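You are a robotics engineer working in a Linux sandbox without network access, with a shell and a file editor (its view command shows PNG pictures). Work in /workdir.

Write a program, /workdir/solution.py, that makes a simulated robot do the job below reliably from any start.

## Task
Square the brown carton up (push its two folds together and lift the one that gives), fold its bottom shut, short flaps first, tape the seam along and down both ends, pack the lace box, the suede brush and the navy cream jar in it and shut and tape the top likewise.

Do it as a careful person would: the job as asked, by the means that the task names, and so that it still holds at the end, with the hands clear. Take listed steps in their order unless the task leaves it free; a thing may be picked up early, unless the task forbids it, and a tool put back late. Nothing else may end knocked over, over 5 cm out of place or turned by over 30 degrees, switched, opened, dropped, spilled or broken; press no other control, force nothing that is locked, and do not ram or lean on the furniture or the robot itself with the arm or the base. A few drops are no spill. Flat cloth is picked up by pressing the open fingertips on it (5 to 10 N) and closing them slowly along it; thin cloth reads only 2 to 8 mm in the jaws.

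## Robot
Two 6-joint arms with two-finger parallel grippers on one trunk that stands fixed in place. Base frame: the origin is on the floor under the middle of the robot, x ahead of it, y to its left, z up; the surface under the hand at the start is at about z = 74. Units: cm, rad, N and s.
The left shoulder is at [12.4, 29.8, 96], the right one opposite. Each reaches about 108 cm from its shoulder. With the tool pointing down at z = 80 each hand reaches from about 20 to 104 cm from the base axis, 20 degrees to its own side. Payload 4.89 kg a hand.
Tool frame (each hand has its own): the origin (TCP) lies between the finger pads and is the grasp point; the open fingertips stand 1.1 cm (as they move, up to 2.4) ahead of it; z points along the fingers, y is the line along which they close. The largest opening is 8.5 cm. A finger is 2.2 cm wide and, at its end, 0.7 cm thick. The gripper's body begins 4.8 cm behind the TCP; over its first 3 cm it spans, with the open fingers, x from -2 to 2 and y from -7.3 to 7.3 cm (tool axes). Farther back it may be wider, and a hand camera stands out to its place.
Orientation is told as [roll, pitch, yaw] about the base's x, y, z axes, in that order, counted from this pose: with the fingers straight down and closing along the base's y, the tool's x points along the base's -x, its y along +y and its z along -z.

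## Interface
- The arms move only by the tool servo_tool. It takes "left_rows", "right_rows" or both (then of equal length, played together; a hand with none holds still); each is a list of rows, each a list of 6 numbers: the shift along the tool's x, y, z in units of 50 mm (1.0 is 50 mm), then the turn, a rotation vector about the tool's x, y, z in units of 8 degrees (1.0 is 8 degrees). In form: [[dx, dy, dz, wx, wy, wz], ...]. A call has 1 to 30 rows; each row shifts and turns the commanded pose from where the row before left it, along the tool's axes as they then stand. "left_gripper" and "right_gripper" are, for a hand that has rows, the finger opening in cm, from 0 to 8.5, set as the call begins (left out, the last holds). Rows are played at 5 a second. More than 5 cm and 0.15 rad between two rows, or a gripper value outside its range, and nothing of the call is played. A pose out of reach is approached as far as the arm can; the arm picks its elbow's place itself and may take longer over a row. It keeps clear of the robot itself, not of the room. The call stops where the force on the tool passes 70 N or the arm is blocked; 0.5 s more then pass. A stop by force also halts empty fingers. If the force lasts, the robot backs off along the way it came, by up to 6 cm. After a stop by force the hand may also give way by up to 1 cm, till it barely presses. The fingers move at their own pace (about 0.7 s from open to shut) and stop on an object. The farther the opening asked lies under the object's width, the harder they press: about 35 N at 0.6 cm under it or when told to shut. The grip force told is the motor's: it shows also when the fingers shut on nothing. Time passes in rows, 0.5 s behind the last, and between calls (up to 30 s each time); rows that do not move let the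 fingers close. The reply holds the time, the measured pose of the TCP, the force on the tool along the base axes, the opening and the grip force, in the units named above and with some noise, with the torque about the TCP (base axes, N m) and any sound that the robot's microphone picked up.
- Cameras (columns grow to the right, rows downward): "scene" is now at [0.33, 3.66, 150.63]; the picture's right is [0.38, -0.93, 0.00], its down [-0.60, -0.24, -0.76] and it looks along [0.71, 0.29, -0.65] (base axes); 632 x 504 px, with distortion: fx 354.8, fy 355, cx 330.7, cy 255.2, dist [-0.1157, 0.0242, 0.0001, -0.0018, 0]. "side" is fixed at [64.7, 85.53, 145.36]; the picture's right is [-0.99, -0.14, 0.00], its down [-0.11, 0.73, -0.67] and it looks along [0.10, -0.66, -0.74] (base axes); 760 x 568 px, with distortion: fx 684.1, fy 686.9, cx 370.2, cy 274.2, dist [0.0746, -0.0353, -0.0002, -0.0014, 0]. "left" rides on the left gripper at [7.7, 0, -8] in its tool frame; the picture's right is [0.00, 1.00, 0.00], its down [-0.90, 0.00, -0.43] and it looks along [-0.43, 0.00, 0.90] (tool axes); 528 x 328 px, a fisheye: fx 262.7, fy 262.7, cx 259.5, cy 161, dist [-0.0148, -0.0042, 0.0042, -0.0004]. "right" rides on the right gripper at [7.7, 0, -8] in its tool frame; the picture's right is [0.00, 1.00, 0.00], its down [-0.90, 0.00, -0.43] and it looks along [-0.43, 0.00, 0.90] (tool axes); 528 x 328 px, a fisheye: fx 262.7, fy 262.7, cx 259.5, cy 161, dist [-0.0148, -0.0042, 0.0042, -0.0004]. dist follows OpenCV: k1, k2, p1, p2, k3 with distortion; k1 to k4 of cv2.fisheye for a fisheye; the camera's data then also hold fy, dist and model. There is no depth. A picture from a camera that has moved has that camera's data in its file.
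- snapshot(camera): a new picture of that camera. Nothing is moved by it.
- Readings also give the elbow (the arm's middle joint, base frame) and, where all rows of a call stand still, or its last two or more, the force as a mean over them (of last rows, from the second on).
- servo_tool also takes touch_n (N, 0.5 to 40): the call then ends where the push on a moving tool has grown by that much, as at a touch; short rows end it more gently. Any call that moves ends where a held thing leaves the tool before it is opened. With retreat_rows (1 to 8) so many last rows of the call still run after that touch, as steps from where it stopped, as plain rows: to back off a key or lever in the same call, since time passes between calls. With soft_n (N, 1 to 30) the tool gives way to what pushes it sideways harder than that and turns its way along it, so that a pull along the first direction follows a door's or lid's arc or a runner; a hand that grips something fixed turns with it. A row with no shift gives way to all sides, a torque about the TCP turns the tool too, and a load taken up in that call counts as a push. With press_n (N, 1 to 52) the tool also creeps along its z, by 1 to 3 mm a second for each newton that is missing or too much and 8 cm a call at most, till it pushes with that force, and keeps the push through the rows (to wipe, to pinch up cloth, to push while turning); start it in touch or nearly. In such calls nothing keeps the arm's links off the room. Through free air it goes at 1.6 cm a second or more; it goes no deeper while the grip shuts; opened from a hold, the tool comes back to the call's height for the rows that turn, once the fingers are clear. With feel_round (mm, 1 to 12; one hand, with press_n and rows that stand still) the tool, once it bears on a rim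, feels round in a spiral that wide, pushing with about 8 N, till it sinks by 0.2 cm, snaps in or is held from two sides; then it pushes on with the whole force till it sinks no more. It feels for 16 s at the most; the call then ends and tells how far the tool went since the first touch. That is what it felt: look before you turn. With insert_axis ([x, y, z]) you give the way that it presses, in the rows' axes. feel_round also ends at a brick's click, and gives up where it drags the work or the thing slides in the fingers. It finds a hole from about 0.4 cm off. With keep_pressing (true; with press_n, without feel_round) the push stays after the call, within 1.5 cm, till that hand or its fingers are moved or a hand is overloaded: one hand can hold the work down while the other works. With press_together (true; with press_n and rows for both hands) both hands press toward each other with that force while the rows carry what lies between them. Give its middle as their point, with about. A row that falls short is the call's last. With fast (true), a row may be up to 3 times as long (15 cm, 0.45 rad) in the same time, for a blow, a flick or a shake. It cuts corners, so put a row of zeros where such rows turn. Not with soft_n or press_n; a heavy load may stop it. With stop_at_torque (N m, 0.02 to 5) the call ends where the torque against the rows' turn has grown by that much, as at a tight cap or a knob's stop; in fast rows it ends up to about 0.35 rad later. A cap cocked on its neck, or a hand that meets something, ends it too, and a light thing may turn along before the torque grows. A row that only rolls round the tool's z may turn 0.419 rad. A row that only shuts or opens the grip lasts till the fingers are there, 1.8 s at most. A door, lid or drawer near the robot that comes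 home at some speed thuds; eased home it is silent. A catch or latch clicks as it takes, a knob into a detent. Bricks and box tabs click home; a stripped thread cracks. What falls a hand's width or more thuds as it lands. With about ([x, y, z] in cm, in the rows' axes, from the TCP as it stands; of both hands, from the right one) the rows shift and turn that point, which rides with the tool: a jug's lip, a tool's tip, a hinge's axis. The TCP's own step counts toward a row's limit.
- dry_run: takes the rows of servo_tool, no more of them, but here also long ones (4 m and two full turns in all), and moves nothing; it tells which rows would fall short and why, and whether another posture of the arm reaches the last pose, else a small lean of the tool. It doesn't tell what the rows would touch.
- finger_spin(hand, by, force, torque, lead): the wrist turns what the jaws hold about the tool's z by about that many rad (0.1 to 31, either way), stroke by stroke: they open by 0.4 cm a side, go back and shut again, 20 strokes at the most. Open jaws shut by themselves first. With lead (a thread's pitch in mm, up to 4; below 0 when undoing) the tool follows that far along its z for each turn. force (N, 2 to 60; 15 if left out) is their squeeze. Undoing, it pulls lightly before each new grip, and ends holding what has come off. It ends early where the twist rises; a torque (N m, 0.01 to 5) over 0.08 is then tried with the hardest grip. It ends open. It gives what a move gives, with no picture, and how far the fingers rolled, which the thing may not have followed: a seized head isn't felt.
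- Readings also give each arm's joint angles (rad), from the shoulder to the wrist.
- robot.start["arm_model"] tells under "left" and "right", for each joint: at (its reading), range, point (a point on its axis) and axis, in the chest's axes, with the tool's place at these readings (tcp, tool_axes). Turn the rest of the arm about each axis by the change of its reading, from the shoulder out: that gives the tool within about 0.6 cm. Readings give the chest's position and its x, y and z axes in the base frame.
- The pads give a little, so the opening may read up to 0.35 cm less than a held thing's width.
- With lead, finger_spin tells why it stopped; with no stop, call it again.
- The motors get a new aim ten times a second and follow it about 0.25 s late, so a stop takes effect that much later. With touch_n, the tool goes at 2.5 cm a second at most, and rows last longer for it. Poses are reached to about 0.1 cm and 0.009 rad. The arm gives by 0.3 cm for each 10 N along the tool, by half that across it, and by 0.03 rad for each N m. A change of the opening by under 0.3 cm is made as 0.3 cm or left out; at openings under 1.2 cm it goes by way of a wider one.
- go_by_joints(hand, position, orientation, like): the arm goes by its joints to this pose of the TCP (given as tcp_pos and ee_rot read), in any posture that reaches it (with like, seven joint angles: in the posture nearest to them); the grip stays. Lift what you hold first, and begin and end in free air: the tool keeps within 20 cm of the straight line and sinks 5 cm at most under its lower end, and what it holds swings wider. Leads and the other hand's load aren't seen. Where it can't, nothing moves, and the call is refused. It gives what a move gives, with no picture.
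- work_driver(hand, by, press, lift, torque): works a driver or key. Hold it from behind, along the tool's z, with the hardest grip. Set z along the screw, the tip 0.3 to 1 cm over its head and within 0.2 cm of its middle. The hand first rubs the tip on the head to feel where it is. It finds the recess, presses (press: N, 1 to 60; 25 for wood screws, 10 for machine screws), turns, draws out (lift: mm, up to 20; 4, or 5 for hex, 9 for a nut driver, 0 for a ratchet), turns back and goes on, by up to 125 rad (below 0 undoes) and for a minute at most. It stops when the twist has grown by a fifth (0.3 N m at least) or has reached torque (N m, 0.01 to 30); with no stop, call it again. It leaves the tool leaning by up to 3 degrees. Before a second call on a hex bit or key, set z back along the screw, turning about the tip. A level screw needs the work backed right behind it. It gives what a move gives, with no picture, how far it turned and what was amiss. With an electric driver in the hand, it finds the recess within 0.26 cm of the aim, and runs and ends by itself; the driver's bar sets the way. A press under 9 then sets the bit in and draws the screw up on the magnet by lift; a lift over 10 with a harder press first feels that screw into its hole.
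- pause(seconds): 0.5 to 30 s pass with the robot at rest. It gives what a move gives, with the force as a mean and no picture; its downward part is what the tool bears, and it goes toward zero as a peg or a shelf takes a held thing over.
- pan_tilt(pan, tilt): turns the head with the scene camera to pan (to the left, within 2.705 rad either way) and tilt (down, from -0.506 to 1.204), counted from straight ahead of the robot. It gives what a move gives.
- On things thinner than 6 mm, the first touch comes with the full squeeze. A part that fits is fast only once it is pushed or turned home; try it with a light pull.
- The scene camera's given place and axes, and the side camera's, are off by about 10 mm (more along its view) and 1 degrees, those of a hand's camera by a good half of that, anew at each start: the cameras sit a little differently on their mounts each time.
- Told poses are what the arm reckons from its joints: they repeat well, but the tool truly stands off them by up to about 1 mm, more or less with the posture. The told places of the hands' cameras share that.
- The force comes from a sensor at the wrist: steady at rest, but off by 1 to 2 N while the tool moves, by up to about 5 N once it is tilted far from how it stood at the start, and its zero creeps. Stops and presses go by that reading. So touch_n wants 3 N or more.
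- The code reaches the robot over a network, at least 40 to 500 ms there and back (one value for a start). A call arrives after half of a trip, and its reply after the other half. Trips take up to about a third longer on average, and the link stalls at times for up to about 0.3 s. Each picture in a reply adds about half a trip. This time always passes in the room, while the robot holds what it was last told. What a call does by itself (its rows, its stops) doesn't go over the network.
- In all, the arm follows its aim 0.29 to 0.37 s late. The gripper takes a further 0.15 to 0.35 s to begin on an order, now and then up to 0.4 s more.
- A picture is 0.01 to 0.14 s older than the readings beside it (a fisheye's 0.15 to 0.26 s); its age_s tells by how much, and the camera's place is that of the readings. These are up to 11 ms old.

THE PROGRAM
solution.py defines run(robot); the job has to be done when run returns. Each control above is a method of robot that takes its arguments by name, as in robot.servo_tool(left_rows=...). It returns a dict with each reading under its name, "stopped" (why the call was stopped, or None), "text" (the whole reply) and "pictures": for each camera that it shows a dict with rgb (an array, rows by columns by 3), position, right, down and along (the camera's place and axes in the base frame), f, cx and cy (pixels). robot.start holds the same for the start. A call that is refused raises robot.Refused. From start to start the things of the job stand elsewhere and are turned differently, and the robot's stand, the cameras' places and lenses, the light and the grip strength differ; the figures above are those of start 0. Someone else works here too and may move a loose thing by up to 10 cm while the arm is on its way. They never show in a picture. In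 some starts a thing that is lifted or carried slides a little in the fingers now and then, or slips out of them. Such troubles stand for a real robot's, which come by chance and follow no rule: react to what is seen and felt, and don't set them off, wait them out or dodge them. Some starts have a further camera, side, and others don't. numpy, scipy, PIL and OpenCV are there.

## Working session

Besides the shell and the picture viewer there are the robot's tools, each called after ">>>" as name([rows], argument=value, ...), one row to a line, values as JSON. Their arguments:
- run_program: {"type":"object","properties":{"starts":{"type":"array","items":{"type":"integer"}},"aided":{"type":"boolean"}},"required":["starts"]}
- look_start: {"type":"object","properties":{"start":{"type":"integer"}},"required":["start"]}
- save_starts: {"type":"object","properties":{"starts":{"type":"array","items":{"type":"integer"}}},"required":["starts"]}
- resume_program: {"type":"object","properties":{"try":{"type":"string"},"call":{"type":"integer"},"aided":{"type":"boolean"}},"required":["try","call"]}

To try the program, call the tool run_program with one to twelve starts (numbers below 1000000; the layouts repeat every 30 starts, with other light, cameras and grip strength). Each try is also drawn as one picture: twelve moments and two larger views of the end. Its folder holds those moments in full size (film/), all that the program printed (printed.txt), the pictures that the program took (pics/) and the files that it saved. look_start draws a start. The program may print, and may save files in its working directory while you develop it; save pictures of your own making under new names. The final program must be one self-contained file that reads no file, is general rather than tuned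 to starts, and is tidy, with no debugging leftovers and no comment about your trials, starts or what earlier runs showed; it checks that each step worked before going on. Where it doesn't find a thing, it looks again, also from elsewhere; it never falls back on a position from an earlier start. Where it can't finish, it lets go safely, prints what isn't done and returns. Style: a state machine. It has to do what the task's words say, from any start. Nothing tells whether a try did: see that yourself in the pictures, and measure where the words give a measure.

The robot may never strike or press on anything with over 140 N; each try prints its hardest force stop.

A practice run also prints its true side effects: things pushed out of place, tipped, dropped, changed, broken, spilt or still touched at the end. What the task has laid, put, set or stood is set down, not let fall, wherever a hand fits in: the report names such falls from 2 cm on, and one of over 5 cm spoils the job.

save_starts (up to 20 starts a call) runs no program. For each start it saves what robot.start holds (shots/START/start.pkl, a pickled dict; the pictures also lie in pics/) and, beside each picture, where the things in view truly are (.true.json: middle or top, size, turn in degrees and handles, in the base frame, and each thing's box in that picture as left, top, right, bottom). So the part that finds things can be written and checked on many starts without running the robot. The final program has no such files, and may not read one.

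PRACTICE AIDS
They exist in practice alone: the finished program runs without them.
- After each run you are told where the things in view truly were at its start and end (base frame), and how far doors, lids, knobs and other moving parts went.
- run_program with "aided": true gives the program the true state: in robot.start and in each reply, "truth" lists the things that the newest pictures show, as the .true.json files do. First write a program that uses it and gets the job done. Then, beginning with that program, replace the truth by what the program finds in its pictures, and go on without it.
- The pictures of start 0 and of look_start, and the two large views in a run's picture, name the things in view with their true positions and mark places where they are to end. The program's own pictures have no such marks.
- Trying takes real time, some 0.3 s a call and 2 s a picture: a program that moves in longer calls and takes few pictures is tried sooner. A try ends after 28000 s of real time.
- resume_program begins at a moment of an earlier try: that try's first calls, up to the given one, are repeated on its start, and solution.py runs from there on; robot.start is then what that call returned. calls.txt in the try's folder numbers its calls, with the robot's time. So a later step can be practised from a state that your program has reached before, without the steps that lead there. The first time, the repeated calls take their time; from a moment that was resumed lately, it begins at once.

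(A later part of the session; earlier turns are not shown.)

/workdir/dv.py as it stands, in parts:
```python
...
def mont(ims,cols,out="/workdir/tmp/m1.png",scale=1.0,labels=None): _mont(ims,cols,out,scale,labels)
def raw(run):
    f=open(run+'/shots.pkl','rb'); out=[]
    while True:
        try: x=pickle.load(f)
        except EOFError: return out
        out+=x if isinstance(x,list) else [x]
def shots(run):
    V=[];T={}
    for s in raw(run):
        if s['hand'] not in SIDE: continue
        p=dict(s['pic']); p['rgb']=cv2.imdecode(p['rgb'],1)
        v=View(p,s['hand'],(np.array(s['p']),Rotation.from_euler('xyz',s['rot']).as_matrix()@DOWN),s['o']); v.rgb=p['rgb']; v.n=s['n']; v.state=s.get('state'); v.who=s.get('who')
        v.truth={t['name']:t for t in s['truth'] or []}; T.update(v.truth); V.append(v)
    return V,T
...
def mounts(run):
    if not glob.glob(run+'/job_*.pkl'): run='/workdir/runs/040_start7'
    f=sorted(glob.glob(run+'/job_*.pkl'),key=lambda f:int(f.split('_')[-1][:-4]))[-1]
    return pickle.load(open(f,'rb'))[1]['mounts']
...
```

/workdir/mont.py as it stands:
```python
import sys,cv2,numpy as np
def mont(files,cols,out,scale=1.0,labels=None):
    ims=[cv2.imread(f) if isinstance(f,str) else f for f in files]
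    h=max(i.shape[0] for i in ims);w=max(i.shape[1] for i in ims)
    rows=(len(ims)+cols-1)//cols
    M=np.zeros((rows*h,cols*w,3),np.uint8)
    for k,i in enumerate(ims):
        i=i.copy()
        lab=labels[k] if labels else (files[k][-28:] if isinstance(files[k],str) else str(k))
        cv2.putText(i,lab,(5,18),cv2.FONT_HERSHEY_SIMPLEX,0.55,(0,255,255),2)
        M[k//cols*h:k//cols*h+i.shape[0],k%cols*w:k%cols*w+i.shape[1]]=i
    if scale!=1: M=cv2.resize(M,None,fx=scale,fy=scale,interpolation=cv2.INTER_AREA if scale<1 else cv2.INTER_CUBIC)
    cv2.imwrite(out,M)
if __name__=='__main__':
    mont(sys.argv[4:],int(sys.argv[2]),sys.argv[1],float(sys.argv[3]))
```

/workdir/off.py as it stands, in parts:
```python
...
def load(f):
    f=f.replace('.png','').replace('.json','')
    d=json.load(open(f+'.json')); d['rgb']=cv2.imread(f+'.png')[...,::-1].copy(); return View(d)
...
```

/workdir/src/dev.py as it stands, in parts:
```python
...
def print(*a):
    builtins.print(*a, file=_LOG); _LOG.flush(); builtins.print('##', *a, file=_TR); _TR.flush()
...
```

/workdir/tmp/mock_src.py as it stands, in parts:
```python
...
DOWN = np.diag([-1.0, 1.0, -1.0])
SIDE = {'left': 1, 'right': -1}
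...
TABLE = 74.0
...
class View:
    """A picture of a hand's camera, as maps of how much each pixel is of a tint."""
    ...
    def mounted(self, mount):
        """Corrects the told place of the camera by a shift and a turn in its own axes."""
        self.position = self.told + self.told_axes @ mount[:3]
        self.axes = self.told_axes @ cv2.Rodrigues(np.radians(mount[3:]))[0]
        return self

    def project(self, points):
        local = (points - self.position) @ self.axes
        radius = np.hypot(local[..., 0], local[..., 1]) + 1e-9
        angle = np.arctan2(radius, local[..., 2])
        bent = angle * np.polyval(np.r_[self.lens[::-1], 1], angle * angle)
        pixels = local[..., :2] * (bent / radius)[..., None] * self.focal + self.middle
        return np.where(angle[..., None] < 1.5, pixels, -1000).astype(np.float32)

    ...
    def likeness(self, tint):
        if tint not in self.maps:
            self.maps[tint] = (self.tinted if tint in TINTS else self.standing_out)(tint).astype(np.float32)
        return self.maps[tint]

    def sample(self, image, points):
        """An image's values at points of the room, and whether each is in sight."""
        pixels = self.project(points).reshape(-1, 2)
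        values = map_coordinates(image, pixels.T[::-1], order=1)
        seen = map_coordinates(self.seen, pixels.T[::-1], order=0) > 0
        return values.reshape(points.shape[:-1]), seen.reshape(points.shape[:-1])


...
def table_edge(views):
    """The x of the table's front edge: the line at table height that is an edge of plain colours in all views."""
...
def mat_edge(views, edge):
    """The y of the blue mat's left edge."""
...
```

```bash
cd /workdir && cat src/c_vision.py src/d_things.py
```

```text
# ---------------------------------------------------------------- vision

# Each tint is log(R/G) and log(B/G) under white light, and how far off that direction a colour may lie.
TINTS = {'brown': (0.19, -0.27, 0.13), 'green': (-0.36, -0.2, 0.17), 'navy': (-0.15, 0.34, 0.2),
         'blue': (-0.22, 0.32, 0.2), 'red': (0.8, -0.06, 0.25), 'orange': (0.42, -0.52, 0.25)}
# Ways in which a small thing stands out from what it lies on, as weights of log(R/G), log(B/G) and log(G).
CONTRASTS = {'browner': (2.2, -2.2, 0), 'bluer': (0, 3, 0), 'purpler': (10, 7, 0), 'lighter': (0, 0, 1.8)}


def round_kernel(size):
    return cv2.getStructuringElement(cv2.MORPH_ELLIPSE, (size, size))


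class View:
    """A picture of a hand's camera, as maps of how much each pixel is of a tint."""

    def __init__(self, picture, hand, tool, opening):
        self.hand, self.tool = hand, tool
        self.told = np.array(picture['position'], float)
        u, _, vt = np.linalg.svd(np.column_stack([picture['right'], picture['down'], picture['along']]))
        self.position, self.axes = self.told, u @ vt
        self.told_axes = self.axes
        self.focal, self.middle = vec(picture['f'], picture['fy']), vec(picture['cx'], picture['cy'])
        self.lens = np.array(picture['dist'][:4], float)
        rgb = cv2.GaussianBlur(np.asarray(picture['rgb'], np.float32), (0, 0), 0.7)
        self.seen = self.free_of_fingers(rgb.shape[:2], opening)
        red, green, blue = np.log(rgb + 4).transpose(2, 0, 1)
        colour = np.dstack([red - green, blue - green])
        plain = (self.seen > 0) & (rgb.min(-1) > 40) & (rgb.max(-1) < 250)
        grey = np.zeros(2)
        for tolerance in (0.2, 0.12, 0.08):
            near = plain & (np.linalg.norm(colour - grey, axis=-1) < tolerance)
            grey = np.median(colour[near], axis=0) if near.sum() > 500 else grey
        self.colour, self.light = (colour - grey).astype(np.float32), green
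        self.maps = {}

    def free_of_fingers(self, shape, opening):
        rows, columns = np.indices(shape)
        seen = (np.hypot(columns - self.middle[0], rows - self.middle[1]) < 255).astype(np.uint8)
        balls = hand_balls(opening)
        for side in (1, -1):
            finger = balls[(balls[:, 1] * side > 0) & (balls[:, 2] > -7.5)]
            rim = np.vstack([finger[:, :3] + (finger[:, 3:] + 0.45) * d for d in (EX, -EX, EY, -EY, EZ)])
            pixels = self.project(self.tool[0] + rim @ self.tool[1].T)
            cv2.fillConvexPoly(seen, cv2.convexHull(pixels[pixels[:, 0] > -900].astype(np.int32)), 0)
        return seen.astype(np.float32)

    def mounted(self, mount):
        """Corrects the told place of the camera by a shift and a turn in its own axes."""
        self.position = self.told + self.told_axes @ mount[:3]
        self.axes = self.told_axes @ cv2.Rodrigues(np.radians(mount[3:]))[0]
        return self

    def project(self, points):
        local = (points - self.position) @ self.axes
        radius = np.hypot(local[..., 0], local[..., 1]) + 1e-9
        angle = np.arctan2(radius, local[..., 2])
        bent = angle * np.polyval(np.r_[self.lens[::-1], 1], angle * angle)
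        pixels = local[..., :2] * (bent / radius)[..., None] * self.focal + self.middle
        return np.where(angle[..., None] < 1.5, pixels, -1000).astype(np.float32)

    def tinted(self, tint):
        *colour, spread = TINTS[tint]
        strength = self.colour @ (colour / np.dot(colour, colour))
        off = np.linalg.norm(self.colour - strength[..., None] * colour, axis=-1)
        like = np.clip(strength, 0, 1) * np.exp(-(off / spread / np.maximum(strength, 1)) ** 4)
        if tint == 'navy':  # the area within the light ring that is printed on the jar's blue lid
            lines = np.clip((cv2.morphologyEx(self.light, cv2.MORPH_TOPHAT, round_kernel(11)) - 0.06) / 0.14, 0, 1)
            lines *= cv2.morphologyEx(like, cv2.MORPH_CLOSE, round_kernel(11)) ** 2
            return cv2.morphologyEx(lines, cv2.MORPH_CLOSE, round_kernel(23))
        if tint == 'orange':  # stronger than brown card
            return like * np.clip((strength - 0.7) / 0.25, 0, 1)
        return like

    def standing_out(self, contrast):
        size = int(6 * self.focal[0] / (self.position[2] - TABLE - 3)) | 1
        level = cv2.GaussianBlur(np.dstack([self.colour, self.light]) @ np.float32(CONTRASTS[contrast]), (0, 0), 1.2)
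        level = cv2.morphologyEx(level, cv2.MORPH_CLOSE, round_kernel(size // 8 | 1))
        return np.minimum(cv2.morphologyEx(level, cv2.MORPH_TOPHAT, np.ones((size, size), np.uint8)), 1.6)

    def likeness(self, tint):
        if tint not in self.maps:
            self.maps[tint] = (self.tinted if tint in TINTS else self.standing_out)(tint).astype(np.float32)
        return self.maps[tint]

    def sample(self, image, points):
        """An image's values at points of the room, and whether each is in sight."""
        pixels = self.project(points).reshape(-1, 2)
        values = map_coordinates(image, pixels.T[::-1], order=1)
        seen = map_coordinates(self.seen, pixels.T[::-1], order=0) > 0
        return values.reshape(points.shape[:-1]), seen.reshape(points.shape[:-1])


# Points round an upright prism of one tint, with their outward normals; it reaches from `low` to `high`.
# An edge within `tolerance` supports a fit; at least the share `in_sight` of the points is expected to show.
Outline = namedtuple('Outline', 'tint points normals low high tolerance in_sight', defaults=[0.35, 0.0])
Fit = namedtuple('Fit', 'x y yaw support')


def oblong(tint, length, width, low, high, centre=(0, 0)):
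    points, normals = [], []
    for normal, half, span in (((1, 0), length / 2, width), ((0, 1), width / 2, length)):
        offsets = np.linspace(-0.5, 0.5, int(np.clip(span / 1.2, 4, 16))) * (span - min(0.4 * span, 1.6))
        for sign, offset in itertools.product((1, -1), offsets):
            normals.append(sign * vec(*normal))
            points.append(centre + normals[-1] * half + offset * vec(*normal[::-1]))
    return Outline(tint, np.array(points), np.array(normals), low, high)


def disc(tint, radius, low, high, centre=(0, 0), angles=range(0, 360, 18)):
    normals = np.array([(cos(angle), sin(angle)) for angle in angles])
    return Outline(tint, centre + radius * normals, normals, low, high)


def silhouette(outline, places, view):
    """The points and normals of an outline as the view sees it, for each of the places (x, y, yaw)."""
    c, s = np.cos(np.radians(places[:, 2:])), np.sin(np.radians(places[:, 2:]))

    def turned(v):
        return np.stack([c * v[:, 0] - s * v[:, 1], s * v[:, 0] + c * v[:, 1], 0 * c * v[:, 0]], axis=-1)

    points, normals = turned(outline.points) + (places * (1, 1, 0))[:, None], turned(outline.normals)
    facing = ((view.position - points) * normals).sum(-1) > 0
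    points[..., 2] = TABLE + np.where(facing, outline.low, outline.high)
    return points, normals


def search(views, shape, area, yaws, step, taken):
    """The few places within an area at which the outlines of a shape best match the views."""
    first = shape[0]
    grid = np.array([area.at(x, y, np.mean(first.high)) for x in np.arange(-area.length / 2, area.length / 2, step)
                     for y in np.arange(-area.width / 2, area.width / 2, step)])
    votes = [view.sample(cv2.blur(view.likeness(first.tint), (9, 9)), grid) for view in views]
    likely = sum(like * seen for like, seen in votes) > 0.2 * sum(seen for _, seen in votes)
    for block in taken:
        likely &= block._replace(height=50).distance(grid) > 1
    places = np.array([(*(point - rot(EZ, yaw) @ np.r_[first.points.mean(0), 0])[:2], yaw)
                       for yaw in yaws for point in grid[likely]]).reshape(-1, 3)
    score, count = np.zeros(len(places)), np.zeros(len(places))
    for view, outline in itertools.product(views, shape):
        points, normals = silhouette(outline, places, view)
        inner, seen = view.sample(view.likeness(outline.tint), points - 0.8 * step * normals)
        outer, also = view.sample(view.likeness(outline.tint), points + 0.8 * step * normals)
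        score += ((inner - outer) * seen * also).sum(1)
        count += (0.3 + 0.7 * seen * also).sum(1)
    best = []
    for place in places[np.argsort(-score / count)[:300]]:
        if len(best) < 3 and all(np.hypot(*(place - other)[:2]) > 2.5 * step for other in best):
            best.append(place)
    return best


def edges(view, outline, place, window):
    """Looks across an outline for the tint's edge. Gives the rays to it and which points are seen and found."""
    (points,), (normals,) = silhouette(outline, place[None], view)
    offsets = np.arange(-window - 0.4, window + 0.41, 0.05)
    profile, seen = view.sample(view.likeness(outline.tint), points[:, None] + offsets[:, None] * normals[:, None])
    kernel = np.r_[np.linspace(0.5, 1.5, 8), 0, np.linspace(-1.5, -0.5, 8)] / 8
    drop = np.lib.stride_tricks.sliding_window_view(profile, 17, axis=1) @ kernel
    peak = (drop * np.exp(-0.3 * (offsets[8:-8] / window) ** 2)).argmax(1)
    seen = seen.all(1)
    found = seen & (drop[np.arange(len(peak)), peak] > 0.3) & (peak > 0) & (peak < drop.shape[1] - 1)
    return (points + offsets[8 + peak, None] * normals - view.position) @ view.axes, seen, found


def refine(views, shape, place, windows=(0.9, 0.6, 0.5), mount=None):
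    """Fits a shape to the edges near a place. Given a mount, it is fitted too, in place."""
    pairs = list(itertools.product(views, shape))
    for window in windows:
        measured = [edges(view, outline, place, window) for view, outline in pairs]

        def misses(values):
            parts = []
            for (view, outline), (rays, _, found) in zip(pairs, measured):
                if mount is not None:
                    view.mounted(values[3:])
                (points,), (normals,) = silhouette(outline, values[None, :3], view)
                rays = rays @ view.axes.T
                hits = view.position + rays * (points[:, 2:] - view.position[2]) / rays[:, 2:]
                parts.append(((hits - points) * normals).sum(1)[found])
            return np.concatenate(parts)

        def cost(values):
            miss = misses(values)
            return np.r_[np.sign(miss) * 0.2 * np.sqrt(np.log1p((miss / 0.2) ** 2)),
                         (values[:3] - place) * (0.02, 0.02, 0.002), values[3:] * 0.4]

        values = least_squares(cost, place if mount is None else np.r_[place, mount]).x
        place = values[:3]
        if mount is not None:
            mount[:] = values[3:]
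        good = np.abs(misses(values)) < shape[0].tolerance
    normals = np.vstack([outline.normals[found] for (_, outline), (_, _, found) in zip(pairs, measured)])[good]
    held = np.linalg.eigvalsh(normals.T @ normals)[0] >= 3
    expected = sum(max(seen.sum(), shape[0].in_sight * len(seen)) for _, seen, _ in measured)
    return Fit(*place, held * good.sum() / max(expected, 12))


def locate(views, shape, area, yaws, step=0.7, taken=()):
    """The best fit of a shape within an area, but for the blocks that other things take up."""
    windows = (1.3 * step, max(0.7 * step, 0.6), 0.5)
    fits = [refine(views, shape, place, windows) for place in search(views, shape, area, yaws, step, taken)]
    return max(fits, key=lambda fit: fit.support, default=Fit(area.x, area.y, 0.0, 0.0))


def slide(before, now, tint, points):
    """How a held thing has turned and shifted in the jaws between two views, from points on it in the tool's axes."""
    def motion(values):
        return vec(values[0], 0, values[1]), rot(EY, values[2])

    values = np.zeros(3)
    for blur in (12, 5, 1.5):
        first, second = (cv2.GaussianBlur(view.likeness(tint), (0, 0), blur) for view in (before, now))
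        wanted, seen = before.sample(first, before.tool[0] + points @ before.tool[1].T)

        def misses(values):
            shift, turn = motion(values)
            like, also = now.sample(second, now.tool[0] + (points @ turn.T + shift) @ now.tool[1].T)
            return np.r_[((like - wanted) * also)[seen], values * (5, 5, 0.02)]

        values = least_squares(lambda v: misses(v - 10), values + 10, diff_step=2e-3, x_scale=(1, 1, 5)).x - 10
    return motion(values)


def table_edge(views):
    """The x of the table's front edge: the line at table height that is an edge of plain colours in all views."""
    xs, ys = np.arange(48, 78, 0.1), np.arange(-35, 48, 0.5)
    points = np.stack(np.broadcast_arrays(xs[:, None], ys, TABLE), axis=-1)
    votes = np.zeros(len(xs) - 6)
    for view in views:
        light, seen = view.sample(view.light, points)
        tinted, _ = view.sample(np.linalg.norm(view.colour, axis=-1), points)
        plain = cv2.erode((seen & (tinted < 0.2)).astype(np.uint8), np.ones((13, 1)))[3:-3]
        step = cv2.blur((light[6:] - light[:-6]) * plain, (15, 1))
        votes += np.minimum(np.abs(step), 0.12).sum(1) / (plain.sum(1) + 20)
    votes -= cv2.blur(votes[:, None], (1, 41))[:, 0]
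    return xs[3 + votes.argmax()], votes.max() / votes.std()


def mat_edge(views, edge):
    """The y of the blue mat's left edge."""
    ys = np.arange(-25, 25, 0.5)
    points = np.stack(np.broadcast_arrays(edge + np.arange(6, 38)[:, None], ys, TABLE), axis=-1)
    samples = [view.sample(view.likeness('blue'), points) for view in views]
    blue = sum((like * seen).sum(0) for like, seen in samples) / (sum(seen.sum(0) for _, seen in samples) + 1)
    return ys[blue > 0.45].max(initial=ys[0])


# ---------------------------------------------------------------- the things of the job

# The carton's extent in x, y and z in each stance, and the x and z of the middle of its walls.
STANCES = {'flat': (27.2, 40.9, 1.4, 0.0, 0.7),
           'squared': (27.2, 24.6, 17.6, 0.0, 8.8),
           'bottom open': (17.6, 24.6, 27.2, 0.0, 13.6),
           'bottom half shut': (17.6, 24.6, 27.2, 0.0, 13.6),
           'bottom shut': (17.6, 24.6, 18.9, 0.0, 13.6),
           'on its side': (18.9, 24.6, 17.6, 4.15, 8.8),
           'top open': (17.6, 24.6, 18.9, 0.0, 5.3),
           'top half shut': (17.6, 24.6, 18.9, 0.0, 5.3),
           'top shut': (17.6, 24.6, 10.6, 0.0, 5.3)}
HALF_WALL, FLAP = 5.1, 8.5


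def carton_shape(stance):
    length, width, height = STANCES[stance][:3]
    outline = oblong('brown', length, width, 0.0, height)
    if stance == 'flat':
        y = outline.points[:, 1]
        low, high = np.interp(y, [-20.5, -3.5], [0.6, 0]), np.interp(y, [3.5, 20.5], [1.4, 0.8])
        return [outline._replace(low=low, high=high)]
    if 'half shut' in stance:  # only the long flaps stand up
        return [outline._replace(high=height - FLAP * np.abs(outline.normals[:, 1]), tolerance=0.8)]
    return [outline._replace(tolerance=0.5 if 'shut' in stance else 1.0)]


def walls(carton):
    return [Block(*carton.at(x, y)[:2], carton.yaw, length, width, carton.height) for side in (1, -1)
            for x, y, length, width in ((8.7 * side, 0, 0.4, 24.6), (0, 12.2 * side, 17.6, 0.4))]


def lying_jar(contrast):
    outline = oblong(contrast, 4.8, 4.2, 0.0, 4.8)
    curved = np.abs(outline.normals[:, 0]) > 0
    return outline._replace(low=np.where(curved, 2.4, 0.5), high=np.where(curved, 2.4, 4.3))


# `lies` are the ways in which an item may lie and be seen; the first is the usual one on the table.
# `slot` is its place in the carton: clear of the short flaps' swing, with room for the hand over it.
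# There the hand is turned by `spin` and tilted by `tilt` about the line along which it closes.
Item = namedtuple('Item', 'lies slot spin tilt')
Lie = namedtuple('Lie', 'size shape yaws least_support', defaults=[range(0, 180, 12), 0.55])
BOX = [Lie((8.5, width, height), [oblong('green', 8.5, width, 0.0, height)], least_support=least)
       for width, height, least in ((4.2, 2.6, 0.55), (2.6, 4.2, 0.7))]
BRUSH = [Lie((10.0, 3.6, 4.0), [oblong(tint, 10.1, 3.7, low, 3.8)], least_support=least)
         for tint, low, least in (('brown', 1.5, 0.55), ('browner', 0.5, 0.65), ('lighter', 2.0, 0.52))]
JAR = [Lie((4.8, 4.8, 4.2), [disc('navy', 2.05, 4.2, 4.2)], [0]),
       *(Lie((4.8, 4.5, 4.8), [lying_jar(contrast)], least_support=0.72) for contrast in ('bluer', 'purpler')),
       *(Lie((4.8, 4.8, 4.2), [disc(contrast, 2.4, 0.3, 4.2)], [0], 0.72) for contrast in ('bluer', 'purpler'))]
ITEMS = {'lace box': Item(BOX, (2.3, 3.65), 0, 0), 'suede brush': Item(BRUSH, (2.3, -2.6), 0, 0),
         'navy cream jar': Item(JAR, (-5.15, 1.6), 162, -22)}


def earlier_items(name):
    return list(ITEMS)[:list(ITEMS).index(name)]


def fallen_gun(size, *shape):
    return Lie(size, [part._replace(tolerance=0.6, in_sight=0.9) for part in shape], range(0, 360, 8), 0.64)


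# The tape gun as it lies, in its own axes: x from handle to nose, z up from the table.
GUN = 'tape gun'
GUN_SHAPE = [oblong('red', 12.4, 2.2, 1.3, 4.5, (-9.15, -1.8)), disc('red', 3.6, 5.3, 5.3, (3.8, 1.0))]
GUN_LIE = Lie((30.7, 12.5, 5.8), GUN_SHAPE, range(-60, 61, 6))
# After a fall it may rest on other things, and lie right side up, lie overturned or stand on its edge.
UPRIGHT = fallen_gun(GUN_LIE.size, *GUN_SHAPE, disc('orange', 5.25, 0.5, 5.3, (3.8, 1.0), range(0, 360, 24)))
OVERTURNED = fallen_gun(GUN_LIE.size, oblong('red', 10.3, 2.2, 1.3, 4.5, (-10.2, 1.8)),
                        disc('orange', 5.25, 0.5, 5.3, (3.8, -1.0), range(-160, -19, 10)))
ON_EDGE = fallen_gun((30.0, 5.8, 11.0), oblong('red', 11.5, 3.2, 3.0, 5.0, (-8.7, 0)),
                     oblong('orange', 10.5, 4.8, 4.0, 8.0, (3.5, 0)))
GUN_GRIP, GUN_ROLLER, GUN_NOSE = vec(-8.5, -1.8, 2.9), vec(14.15, -5.05, 2.9), 15.3
GUN_TOOL = rot(EY, -45) @ DOWN @ rot(EZ, 180)
GUN_BALLS = np.array([(x, -1.8, 2.9, 2.0) for x in (-13.5, -10, -6.5, -3)]
                     + [(14, -4.5, 2.9, 2.8), (11, -2.5, 2.9, 2.8)]
                     + [(3.8 + 3 * cos(a), 1 + 3 * sin(a), 2.9, 2.8) for a in range(0, 360, 60)])
GUN_MARKS = np.array([(x, y, 4.4) for x in np.arange(-4.8, -1.8, 0.06) for y in np.arange(-2.2, -1.35, 0.1)]
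                     + [(3.8 + r * cos(a), 1 + r * sin(a), 5.3)
                        for r in np.arange(2.4, 4.7, 0.15) for a in range(60, 301, 4)])


def in_hand(points):
    """Points of the gun in the axes of the tool that holds it."""
    return (points[:, :3] - GUN_GRIP) @ GUN_TOOL


def gun_blocks(gun):
    return [Block(*gun.at(-9.35, -1.8)[:2], gun.yaw, 12.0, 2.2, 4.6),
            Block(*gun.at(6, 0)[:2], gun.yaw, 18.7, 12.5, 5.8)]


CLOTH = 2  # the cloth's place among the surroundings


def surroundings(edge, mat):
    """Blocks to keep out of, laid out from the table's front edge and the mat's left edge."""
    card, shoe_stand = region(edge + 43, 160, -90, mat + 56, 32), region(edge + 39, 160, -90, mat - 3, 22)
    cloth, kit = region(edge + 12, edge + 35, -90, mat - 4.5, 4.5), region(edge, 160, -90, mat - 36, 14)
    wall, door_handle = region(-50, 160, mat + 95, 150, 150), region(edge - 12, edge + 3, mat + 89, 150, 33)
    return [card, shoe_stand, cloth, kit, wall, door_handle]


def work_place(edge, mat):
    """Where the carton stands to be worked on: at the table's edge, in reach of both arms and off the wall."""
    x = edge + 10.5
    return vec(x, min(mat + 34, 32, math.sqrt(97.5 ** 2 - (x - SHOULDER[0]) ** 2) - SHOULDER[1]))


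# ---------------------------------------------------------------- poses of the hands

def fingertip(point, axes):
    """Shut fingers whose lowest edge is at the point."""
    return point - axes @ vec(-1.1 * np.clip(8 * axes[2, 0], -1, 1), 0, ahead(0)), axes


def two_fingers(hand, point, tilt, turn=np.eye(3)):
    """Open fingers side by side, camera outward, that touch an end of the carton at the point."""
    axes = turn @ rot(EX, -SIDE[hand] * tilt) @ rot(EZ, -SIDE[hand] * 90) @ DOWN
    return point - axes @ vec(-1.1, 0, ahead(6)), axes


def at_ends(middle, yaw, angle, gap, offset=(-0.5, 1.0)):
    """Both hands at a gap from the carton's ends, off their middle by the offset, tipped with it by the angle."""
    turn = rot(EZ, yaw) @ rot(EY, angle)
    points = {hand: middle + turn @ vec(offset[0], side * (12.3 + gap), offset[1]) for hand, side in SIDE.items()}
    return {hand: two_fingers(hand, point, 32, turn @ rot(EY, -70)) for hand, point in points.items()}


def one_jaw(point, roll):
    """The right hand, wide open and rolled, with the tip of its lower finger at the point."""
    axes = rot(EX, roll) @ DOWN
    return point - axes @ vec(0, -4.25, ahead(8.5)), axes


def on_corner(hinge, angle, roll, pitch, squeeze=0.4):
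    """The right hand, wide open, with a finger on each of the two walls that meet at the rising fold."""
    wall, normal = vec(0, -cos(angle), sin(angle)), vec(0, -sin(angle), -cos(angle))
    axes = rot(EX, roll) @ rot(EY, -pitch) @ DOWN
    lower, upper = (axes @ vec(1.1, y, ahead(8.5)) for y in (-4.25, 4.25))
    fold = hinge + 17 * wall
    levels = normal @ (fold - lower) + 0.35, fold[2] + 0.35 - upper[2], fold[0] - lower[0]
    return np.linalg.solve([normal, EZ, EX], levels) - squeeze * wall, axes


def on_flap(hinge, inward, angle, radius, axes):
    """Shut fingers on the outer face of a flap that is folded in by the angle."""
    along, normal = EZ * cos(angle) + inward * sin(angle), EZ * sin(angle) - inward * cos(angle)
    off = 0.2 + 1.1 * abs(normal @ axes[:, 0]) + 0.7 * abs(normal @ axes[:, 1])
    return hinge + radius * along + off * normal - ahead(0) * axes[:, 2], axes


def pointing(azimuth, dip):
    """Tool axes that point toward the azimuth and down by the dip, with the camera on top."""
    return rot(EZ, azimuth) @ rot(EY, dip - 90) @ rot(EZ, 180) @ DOWN


def on_item(block, spin, tilt, base):
    """The pose that holds an item which lies on something as thick as the base."""
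    axes = rot(EZ, block.yaw + spin) @ rot(EY, tilt) @ DOWN
    low = ahead(block.width) * cos(tilt) + 1.1 * abs(sin(tilt))
    return block.at(z=base + np.clip(1.3, block.height - 3.5, block.height - 2.1) + low), axes


def on_handle(gun, side, spin, tilt=45, along=-8.5, angle=0):
    """The pose that holds the gun's handle, raised by the angle about the nose; side is -1 if it is overturned.

    The gun pivots between the fingers till its handle bears on the palm: at the usual tilt and place, at once.
    """
    grip = rot(EY, angle) @ vec(along - GUN_NOSE, 0, 2.9) + (GUN_NOSE, -1.8 * side, 0)
    return gun.at(*grip), rot(EZ, gun.yaw) @ rot(EY, -tilt) @ rot(EZ, spin) @ DOWN
```

```bash
cd /workdir && cat dv.py && cat src/dev.py && ls runs | tail -60 | tr '\n' ' ' && ls runs/062_start134 && cat b.sh clean.sh
```

```text
# offline vision helpers
import glob,pickle,sys,time
for f in ('a_geometry','b_robot','c_vision','d_things'): exec(open(f'/workdir/src/{f}.py').read())
np.set_printoptions(precision=2,suppress=True,linewidth=170)
from mont import mont as _mont
def mont(ims,cols,out="/workdir/tmp/m1.png",scale=1.0,labels=None): _mont(ims,cols,out,scale,labels)
def raw(run):
    f=open(run+'/shots.pkl','rb'); out=[]
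    while True:
        try: x=pickle.load(f)
        except EOFError: return out
        out+=x if isinstance(x,list) else [x]
def shots(run):
    V=[];T={}
    for s in raw(run):
        if s['hand'] not in SIDE: continue
        p=dict(s['pic']); p['rgb']=cv2.imdecode(p['rgb'],1)
        v=View(p,s['hand'],(np.array(s['p']),Rotation.from_euler('xyz',s['rot']).as_matrix()@DOWN),s['o']); v.rgb=p['rgb']; v.n=s['n']; v.state=s.get('state'); v.who=s.get('who')
        v.truth={t['name']:t for t in s['truth'] or []}; T.update(v.truth); V.append(v)
    return V,T
def flat_truth(T):
    t=T['brown carton inside']; a=t['yaw']+90
    return np.r_[(np.array(t['top'])+rot(EZ,a)@vec(4.45,-8.5,0))[:2],a]
def draw(v,shape,fit,img=None,col=(0,255,0)):
    img=np.ascontiguousarray(v.rgb[...,::-1]) if img is None else img
    for o in shape:
        (p,),_=silhouette(o,np.array([fit[:3]]),v); _,seen,found=edges(v,o,np.array(fit[:3]),0.5)
        for q,s,f in zip(v.project(p),seen,found): cv2.circle(img,(int(q[0]),int(q[1])),2,col if f else (0,0,255) if s else (255,0,0),-1)
    return img
def like(v,t): return cv2.cvtColor((v.likeness(t)*255*(0.5+0.5*v.seen)).astype(np.uint8),cv2.COLOR_GRAY2BGR)
def mounts(run):
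    if not glob.glob(run+'/job_*.pkl'): run='/workdir/runs/040_start7'
    f=sorted(glob.glob(run+'/job_*.pkl'),key=lambda f:int(f.split('_')[-1][:-4]))[-1]
    return pickle.load(open(f,'rb'))[1]['mounts']
def views(run):
    run=sorted(glob.glob('/workdir/runs/'+run+'*'))[-1]; V,T=shots(run); M=mounts(run)
    return {v.n:v.mounted(M[v.hand]) for v in V}


# ================= dev hooks
import builtins, pickle, os, sys, json, time, traceback
_LOG = open('log.txt', 'w'); _TR = open('trace.txt', 'w')
def print(*a):
    builtins.print(*a, file=_LOG); _LOG.flush(); builtins.print('##', *a, file=_TR); _TR.flush()
def note(*a):
    builtins.print('   #', *a, file=_TR); _TR.flush()
np.set_printoptions(precision=2, suppress=True, linewidth=200)
STATES = globals().get('STATES') or 'survey align gather square stand short_flaps long_flaps take_gun tape return_gun inspect lay_over set_upright pack finish'.split()
CFG = json.load(open('/workdir/tmp/cfg.json'))
def _f(v, n=1): return '(' + ','.join('%.*f' % (n, x) for x in v) + ')'
class Spy:
    def __init__(s, robot, n=0):
        s.r = robot; s.start = robot.start; s.Refused = robot.Refused; s.n = n; s.last = robot.start; s.truth = {}; s.shots = open('shots.pkl', 'wb'); s.state = ''
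    def brief(s):
        out = []
        for k, t in s.truth.items():
            if 'now' in t: out.append(''.join(w[0] for w in k.split()[2:]) + '%.0f' % t['now'])
        return ' '.join(sorted(out))
    def __getattr__(s, name):
        f = getattr(s.r, name)
        def call(**kw):
            st = [fr for fr in traceback.extract_stack()[:-1] if fr.name not in ('play', 'move', 'work', 'run', 'wrapped') and 'solution' in fr.filename]
            who = '>'.join('%s:%d' % (fr.name, fr.lineno) for fr in st[-3:])
            rep = f(**kw); s.n += 1
            tr = rep.get('truth')
            if tr:
                if isinstance(tr, dict): tr = tr.get('things', tr)
                for t in tr: s.truth[t['name']] = t
            if name == 'snapshot':
                h = kw['camera']; p = dict(rep['pictures'][h]); p['rgb'] = cv2.imencode('.png', np.asarray(p['rgb']))[1]
                pickle.dump(dict(pic=p, hand=h, n=s.n, truth=tr, state=s.state, who=who, **({'p': s.last[h + '_tcp_pos'], 'rot': s.last[h + '_ee_rot'], 'o': s.last[h + '_opening']} if h in SIDE else {})), s.shots); s.shots.flush()
                builtins.print(s.n, who, 'PIC', h, s.brief(), *['%s%s%.0f/%s' % (t['name'].split()[-1], _f(t.get('centre', t.get('top'))), t['yaw'], t.get('tilt', '')) for t in tr or [] if t['name'] in (*ITEMS, 'red tape gun', 'brown carton inside')], file=_TR)
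            else:
                s.last = rep
                hs = [h for h in SIDE if h + '_rows' in kw]; hs += [h for h in SIDE if h not in hs and np.linalg.norm(rep[h + '_contact_force']) > 4]
                txt = ' '.join('%s%s F%s o%.1f' % (h[0].upper(), _f(rep[h + '_tcp_pos']), _f(rep[h + '_contact_force']), rep[h + '_opening']) for h in hs)
                extra = [l for l in rep['text'].split('\n') if 'heard' in l or 'as far as' in l or 'left the' in l]
                builtins.print(s.n, 't%.0f' % rep.get('clock', 0), who, len(kw.get(hs[0] + '_rows', [])) if hs else name, txt, ('STOP ' + str(rep['stopped'])[:70]) if rep['stopped'] else '', *extra, file=_TR)
            _TR.flush()
            return rep
        return call
def _dump(job, state, spy):
    d = {k: v for k, v in job.__dict__.items() if k not in ('rig', 'view', 'gun_view', 'latest') and not callable(v)}
    def plain(v):
        if isinstance(v, Block): return ('Block', tuple(v))
        if isinstance(v, dict) and not isinstance(v, Counter): return {k: plain(x) for k, x in v.items()}
        if isinstance(v, list): return [plain(x) for x in v]
        if isinstance(v, tuple) and hasattr(v, '_fields'): return (type(v).__name__, tuple(map(plain, v)))
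        return v
    pickle.dump((state, plain(d), job.rig.aim, plain(job.rig.held), {k: v for k, v in spy.last.items() if k not in ('pictures', 'truth')}), open('job_%d.pkl' % spy.n, 'wb'))
def _load(v):
    if isinstance(v, tuple) and len(v) == 2 and isinstance(v[0], str) and v[0] in globals() and isinstance(v[1], tuple): return globals()[v[0]](*map(_load, v[1]))
    if isinstance(v, dict) and not isinstance(v, Counter): return {k: _load(x) for k, x in v.items()}
    if isinstance(v, list): return [_load(x) for x in v]
    return v
class _Stop(Exception): pass
def run(robot):
    resumed = bool(CFG['try']) and robot.start['clock'] > 0
    spy = Spy(robot, CFG['call'] if resumed else 0)
    state = 'survey'
    if resumed:
        state, d, aim, load, last = pickle.load(open('/workdir/runs/%s/job_%d.pkl' % (CFG['try'], CFG['call']), 'rb'))
        spy.start = spy.last = last
    job = Job(spy)
    if resumed:
        job.__dict__.update(_load(d)); job.lies = {n: GUN_LIE if n == GUN else ITEMS[n].lies[0] for n in job.things}; job.rig.held = _load(load); job.rig.aim = aim; state = CFG.get('state') or state
    for name in STATES:
        def wrapped(fn=getattr(job, name), name=name):
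            _dump(job, name, spy); spy.state = name
            print('[%d t%.0f cpu%.0f] %s' % (spy.n, spy.last.get('clock', 0), time.process_time(), name), job.stance, _f(job.carton[:3]) if job.carton else '', spy.brief())
            if name + ':' + job.end == CFG.get('stop') or name == CFG.get('stop'): raise _Stop
            return fn()
        setattr(job, name, wrapped)
    try:
        work(job, state)
    except _Stop:
        pass
    except Exception:
        print(traceback.format_exc())
    print('[%d t%.0f] end' % (spy.n, spy.last.get('clock', 0)), spy.brief())
052_start25 052_start3 052_start7 052_start9 053_start0 053_start10 053_start20 053_start22 053_start3 053_start6 053_start7 054_start6 055_start6 056_start30 056_start32 056_start33 056_start37 056_start38 056_start50 056_start52 056_start54 056_start55 056_start59 056_start69 056_start70 057_start70 058_start31 058_start34 058_start35 058_start36 058_start41 058_start42 058_start43 058_start44 059_start36 060_start120 060_start121 060_start122 060_start123 060_start124 060_start125 060_start126 060_start127 060_start128 060_start129 060_start130 060_start131 061_start129 062_start132 062_start133 062_start134 062_start135 062_start136 062_start137 062_start138 062_start139 062_start140 062_start141 062_start142 062_start143 calls.txt
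film
film.png
job_0.pkl
job_103.pkl
job_111.pkl
job_128.pkl
job_139.pkl
job_184.pkl
job_193.pkl
job_202.pkl
job_212.pkl
job_222.pkl
job_233.pkl
job_250.pkl
job_265.pkl
job_280.pkl
job_282.pkl
job_291.pkl
job_309.pkl
job_32.pkl
job_320.pkl
job_359.pkl
job_368.pkl
job_377.pkl
job_49.pkl
job_65.pkl
job_67.pkl
job_75.pkl
job_91.pkl
job_93.pkl
log.txt
pics
printed.txt
shots.pkl
solution.py
trace.txt
# usage: sh b.sh [stop] [try call [state]]
cd /workdir; cat src/a_geometry.py src/b_robot.py src/c_vision.py src/d_things.py src/e_job.py src/dev.py > solution.py
python3 - "$@" <<'PY'
import sys,json
a=sys.argv[1:]+[None]*4
json.dump({'stop':a[0],'try':a[1],'call':int(a[2] or 0),'state':a[3]},open('/workdir/tmp/cfg.json','w'))
PY
python3 -m pyflakes solution.py 2>/dev/null | head; python3 -c "import ast;ast.parse(open('solution.py').read())"
cd /workdir; cat src/a_geometry.py src/b_robot.py src/c_vision.py src/d_things.py src/e_job.py > solution.py; python3 -m pyflakes solution.py 2>/dev/null; python3 -c "import ast;ast.parse(open('solution.py').read())"; wc solution.py
```

```bash
cd /workdir && cat > tmp/te0.py <<'EOF'
from dv import *
import os
from multiprocessing import Pool
def one(run):
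    try:
        R=raw(run)
    except Exception as e: return None
    R=[s for s in R if s.get('state')=='survey' and s['hand'] in SIDE]
    if len(R)<7 or not all('survey' in s['who'].split('>')[-2:][0] or 'survey' in s['who'] for s in R[:7]): return None
    out=[]
    M=mounts(run)
    for s in R[:7]:
        out.append((s['hand'],s['pic'],s['p'],s['rot'],s['o']))
    return run,out,M
runs=sorted(r for r in glob.glob('runs/0[3-6]*') if os.path.exists(r+'/shots.pkl') and glob.glob(r+'/job_*.pkl') and os.path.exists(r+'/job_0.pkl'))
with Pool(6) as p: D=[d for d in p.map(one,runs) if d]
seen={}
for d in D: seen[int(d[0].split('start')[1])]=d
pickle.dump(seen,open('tmp/surveys.pkl','wb')); print(len(D),len(seen),sorted(seen))
EOF
nproc; PYTHONPATH=.:$PYTHONPATH python3 tmp/te0.py; ls -la tmp/surveys.pkl
```

```text
2
90 74 [0, 1, 2, 3, 4, 5, 6, 7, 8, 9, 10, 11, 12, 13, 14, 15, 16, 17, 18, 19, 20, 21, 22, 23, 24, 25, 26, 27, 28, 29, 30, 31, 32, 33, 34, 35, 36, 37, 38, 41, 42, 43, 44, 50, 52, 54, 55, 59, 69, 70, 120, 121, 122, 123, 124, 125, 126, 127, 128, 129, 130, 131, 132, 133, 134, 135, 136, 137, 138, 139, 140, 141, 142, 143]
-rw-r--r-- 1 agent agent 129127496 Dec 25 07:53 tmp/surveys.pkl
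```

```bash
cd /workdir && cat > tmp/te1.py <<'EOF'
from dv import *
import os
S=pickle.load(open('tmp/surveys.pkl','rb'))
def mk(k):
    run,out,M=S[k]; V=[]
    for h,p,pos,r,o in out:
        p=dict(p); p['rgb']=cv2.imdecode(p['rgb'],1)
        v=View(p,h,(np.array(pos),Rotation.from_euler('xyz',r).as_matrix()@DOWN),o); v.rgb=p['rgb']; V.append(v.mounted(M[h]))
    return V
def per_view(views):
    xs, ys = np.arange(48, 78, 0.1), np.arange(-35, 48, 0.5)
    points = np.stack(np.broadcast_arrays(xs[:, None], ys, TABLE), axis=-1)
    out=[]
    for view in views:
        light, seen = view.sample(view.light, points)
        tinted, _ = view.sample(np.linalg.norm(view.colour, axis=-1), points)
        out.append((light.astype(np.float32),seen,tinted.astype(np.float32)))
    return out
if __name__=='__main__':
    C={}
    for k in sorted(S):
        V=mk(k); C[k]=per_view(V)
        e,c=table_edge(V)
        print(k,k%30,'%.1f %.1f'%(e,c),'mat',mat_edge(V,e))
    pickle.dump(C,open('tmp/te_cache.pkl','wb'))
EOF
PYTHONPATH=.:$PYTHONPATH python3 tmp/te1.py | sort -k2,2n -k1,1n | awk '{printf "%s | ", $0; if (NR%4==0) print ""}'
```

```text
0 0 58.8 5.9 mat 0.5 | 30 0 58.7 5.8 mat 0.5 | 120 0 58.7 5.5 mat 0.5 | 1 1 63.7 5.0 mat -4.5 | 
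31 1 63.7 5.2 mat -4.5 | 121 1 63.6 5.5 mat -4.5 | 2 2 63.7 6.4 mat -4.5 | 32 2 63.7 6.2 mat -4.5 | 
122 2 63.8 6.0 mat -4.5 | 3 3 63.7 5.1 mat -4.5 | 33 3 63.6 5.1 mat -4.5 | 123 3 63.6 5.2 mat -4.5 | 
4 4 63.7 5.4 mat -4.5 | 34 4 63.6 5.6 mat -4.5 | 124 4 63.6 5.5 mat -4.5 | 5 5 63.7 6.1 mat -4.5 | 
35 5 63.7 6.3 mat -4.5 | 125 5 63.6 6.4 mat -4.5 | 6 6 58.7 4.9 mat -4.5 | 36 6 58.9 5.0 mat -4.5 | 
126 6 58.9 5.2 mat -4.5 | 7 7 68.7 5.6 mat -4.5 | 37 7 68.7 6.3 mat -4.5 | 127 7 68.8 6.1 mat -4.5 | 
8 8 63.8 5.2 mat -4.5 | 38 8 63.6 4.1 mat -4.5 | 128 8 63.7 5.4 mat -4.5 | 9 9 68.9 5.1 mat -4.5 | 
69 9 68.9 5.6 mat -4.5 | 129 9 68.9 5.4 mat -4.5 | 10 10 63.7 5.6 mat -4.5 | 70 10 63.7 5.9 mat -4.5 | 
130 10 63.8 4.8 mat -4.5 | 11 11 58.7 5.5 mat 0.5 | 41 11 58.7 5.6 mat 0.5 | 131 11 58.7 5.6 mat 0.5 | 
12 12 63.8 5.6 mat 0.5 | 42 12 63.6 5.9 mat 0.5 | 132 12 63.7 4.8 mat 0.5 | 13 13 58.7 5.1 mat 5.5 | 
43 13 58.8 5.0 mat 5.5 | 133 13 58.7 4.2 mat 5.5 | 14 14 58.8 4.2 mat 0.5 | 44 14 58.7 4.7 mat 0.5 | 
134 14 66.8 4.1 mat 0.5 | 15 15 63.7 5.6 mat -4.5 | 135 15 63.8 5.7 mat -4.5 | 16 16 63.7 5.2 mat -4.5 | 
136 16 63.6 5.8 mat -4.5 | 17 17 58.8 6.1 mat 0.5 | 137 17 58.7 6.0 mat 0.5 | 18 18 63.7 5.2 mat -4.5 | 
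138 18 63.8 5.4 mat -4.5 | 19 19 63.7 5.2 mat -4.5 | 139 19 63.7 5.3 mat -4.5 | 20 20 63.7 6.5 mat -4.5 | 
50 20 63.7 6.0 mat -5.0 | 140 20 63.7 6.3 mat -4.5 | 21 21 58.7 5.3 mat 0.5 | 141 21 58.9 5.3 mat 0.5 | 
22 22 63.7 6.3 mat -4.5 | 52 22 63.7 6.0 mat -4.5 | 142 22 63.8 6.2 mat -4.5 | 23 23 58.8 5.6 mat 0.5 | 
143 23 58.8 5.5 mat 0.5 | 24 24 58.6 5.2 mat -4.5 | 54 24 58.8 6.0 mat -4.5 | 25 25 63.7 6.7 mat -4.5 | 
55 25 63.7 6.5 mat -4.5 | 26 26 58.8 5.3 mat -4.5 | 27 27 63.8 6.4 mat -4.5 | 28 28 58.9 5.7 mat -4.5 | 
29 29 63.7 6.2 mat -4.5 | 59 29 63.7 6.0 mat -4.5 | 
```

```bash
cd /workdir && cat > tmp/te2.py <<'EOF'
import sys; sys.path.insert(0,'tmp')
from te1 import *
V=mk(134)
ims=[]
for v in V:
    img=np.ascontiguousarray(v.rgb[...,::-1])
    for x,col in ((58.7,(0,255,0)),(66.8,(0,0,255))):
        P=np.array([(x,y,TABLE) for y in np.arange(-35,48,2.5)])
        for q in v.project(P): cv2.circle(img,(int(q[0]),int(q[1])),1,col,-1)
    ims.append(img)
mont(ims,3)
C=pickle.load(open('tmp/te_cache.pkl','rb'))
xs=np.arange(48,78,0.1)
for k in (134,14,44,38,133):
    votes=np.zeros(len(xs)-6)
    for light,seen,tinted in C[k]:
        plain = cv2.erode((seen & (tinted < 0.2)).astype(np.uint8), np.ones((13, 1)))[3:-3]
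        step = cv2.blur((light[6:] - light[:-6]) * plain, (15, 1))
        votes += np.minimum(np.abs(step), 0.12).sum(1) / (plain.sum(1) + 20)
    votes -= cv2.blur(votes[:, None], (1, 41))[:, 0]
    from scipy.signal import find_peaks
    pk=find_peaks(votes,distance=10)[0]; pk=pk[np.argsort(-votes[pk])][:4]
    print(k,[(round(xs[3+p],1),round(votes[p],3)) for p in pk])
EOF
PYTHONPATH=.:$PYTHONPATH python3 tmp/te2.py
```

```text
134 [(np.float64(66.8), np.float64(0.129)), (np.float64(58.7), np.float64(0.112)), (np.float64(61.4), np.float64(0.06)), (np.float64(76.9), np.float64(0.038))]
14 [(np.float64(58.8), np.float64(0.143)), (np.float64(67.1), np.float64(0.078)), (np.float64(69.3), np.float64(0.072)), (np.float64(61.6), np.float64(0.052))]
44 [(np.float64(58.7), np.float64(0.181)), (np.float64(69.4), np.float64(0.087)), (np.float64(66.8), np.float64(0.07)), (np.float64(62.5), np.float64(0.049))]
38 [(np.float64(63.6), np.float64(0.208)), (np.float64(67.8), np.float64(0.194)), (np.float64(72.9), np.float64(0.081)), (np.float64(75.6), np.float64(0.074))]
133 [(np.float64(58.7), np.float64(0.157)), (np.float64(71.0), np.float64(0.097)), (np.float64(50.8), np.float64(0.058)), (np.float64(68.7), np.float64(0.05))]
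```

View /workdir/tmp/m1.png

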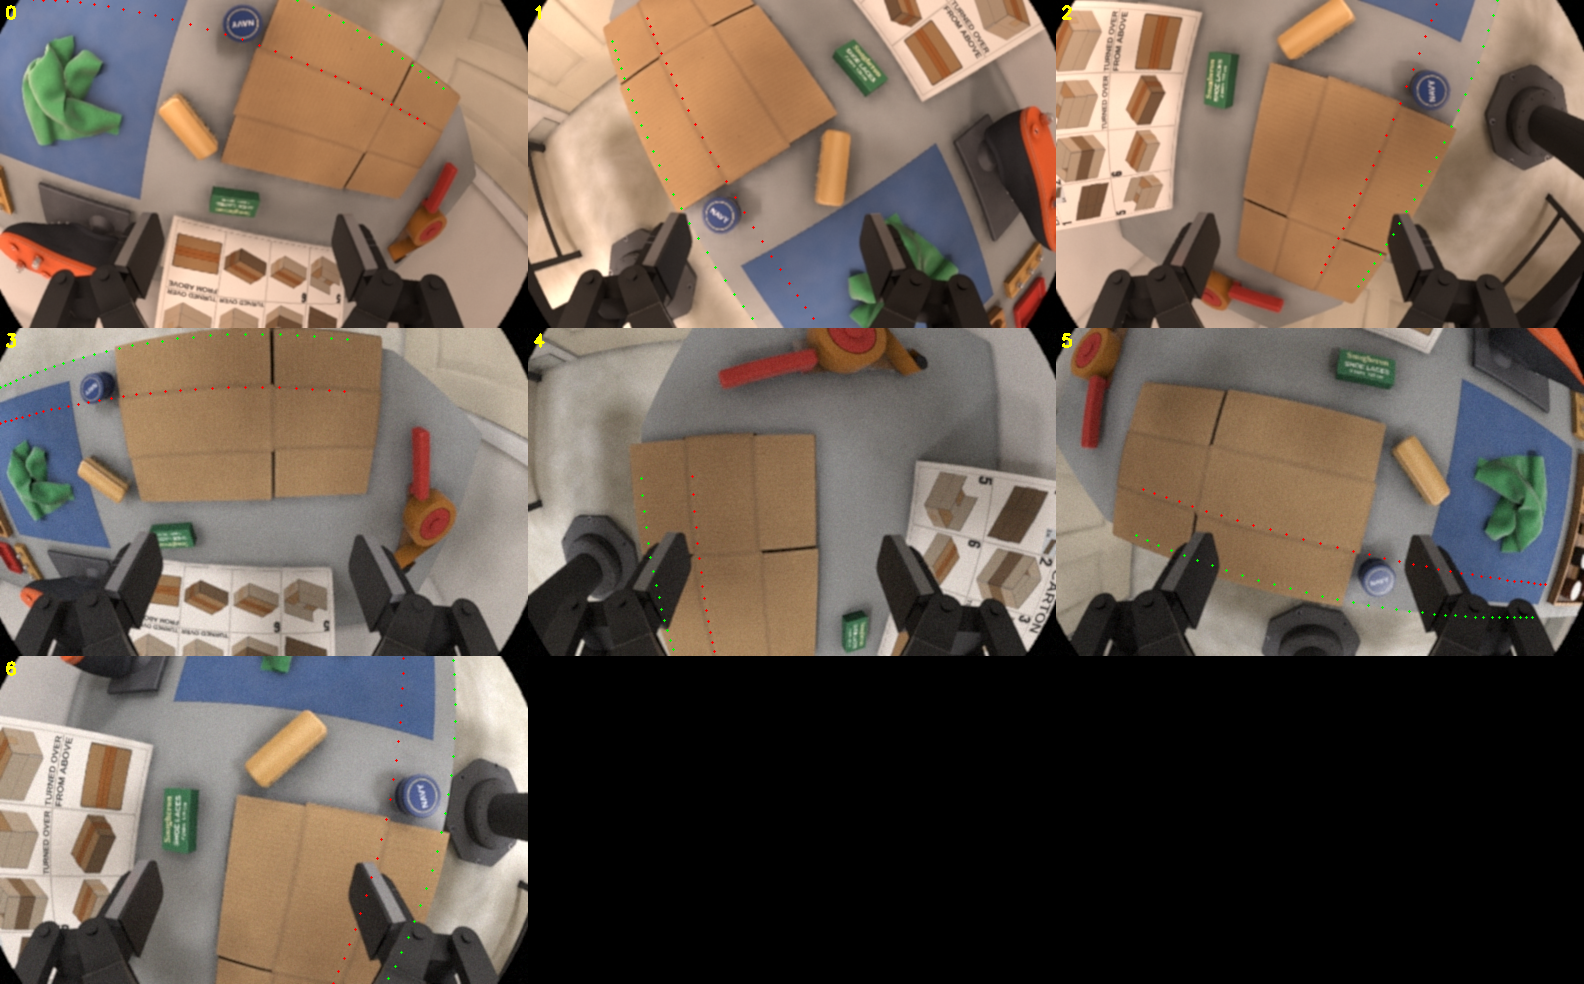

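```bash
cd /workdir && cat > tmp/te3.py <<'EOF'
import sys; sys.path.insert(0,'tmp')
from te1 import *
def mat_corner(views):
    xs, ys = np.arange(50, 105, 0.5), np.arange(-25, 25, 0.5)
    points = np.stack(np.broadcast_arrays(xs[:, None], ys, TABLE), axis=-1)
    samples = [view.sample(view.likeness('blue'), points) for view in views]
    blue = sum(like * seen for like, seen in samples) / (sum(seen for _, seen in samples) + 0.3)
    return xs,ys,blue
if __name__=='__main__':
    B={}
    for k in sorted(S):
        V=mk(k); xs,ys,blue=mat_corner(V); B[k]=blue
    pickle.dump(B,open('tmp/te_blue.pkl','wb'))
    ims=[cv2.cvtColor((B[k]*255).astype(np.uint8),cv2.COLOR_GRAY2BGR) for k in sorted(B)]
    mont(ims,13,labels=[str(k) for k in sorted(B)])
EOF
PYTHONPATH=.:$PYTHONPATH python3 tmp/te3.py
```

```text
(no output)
```

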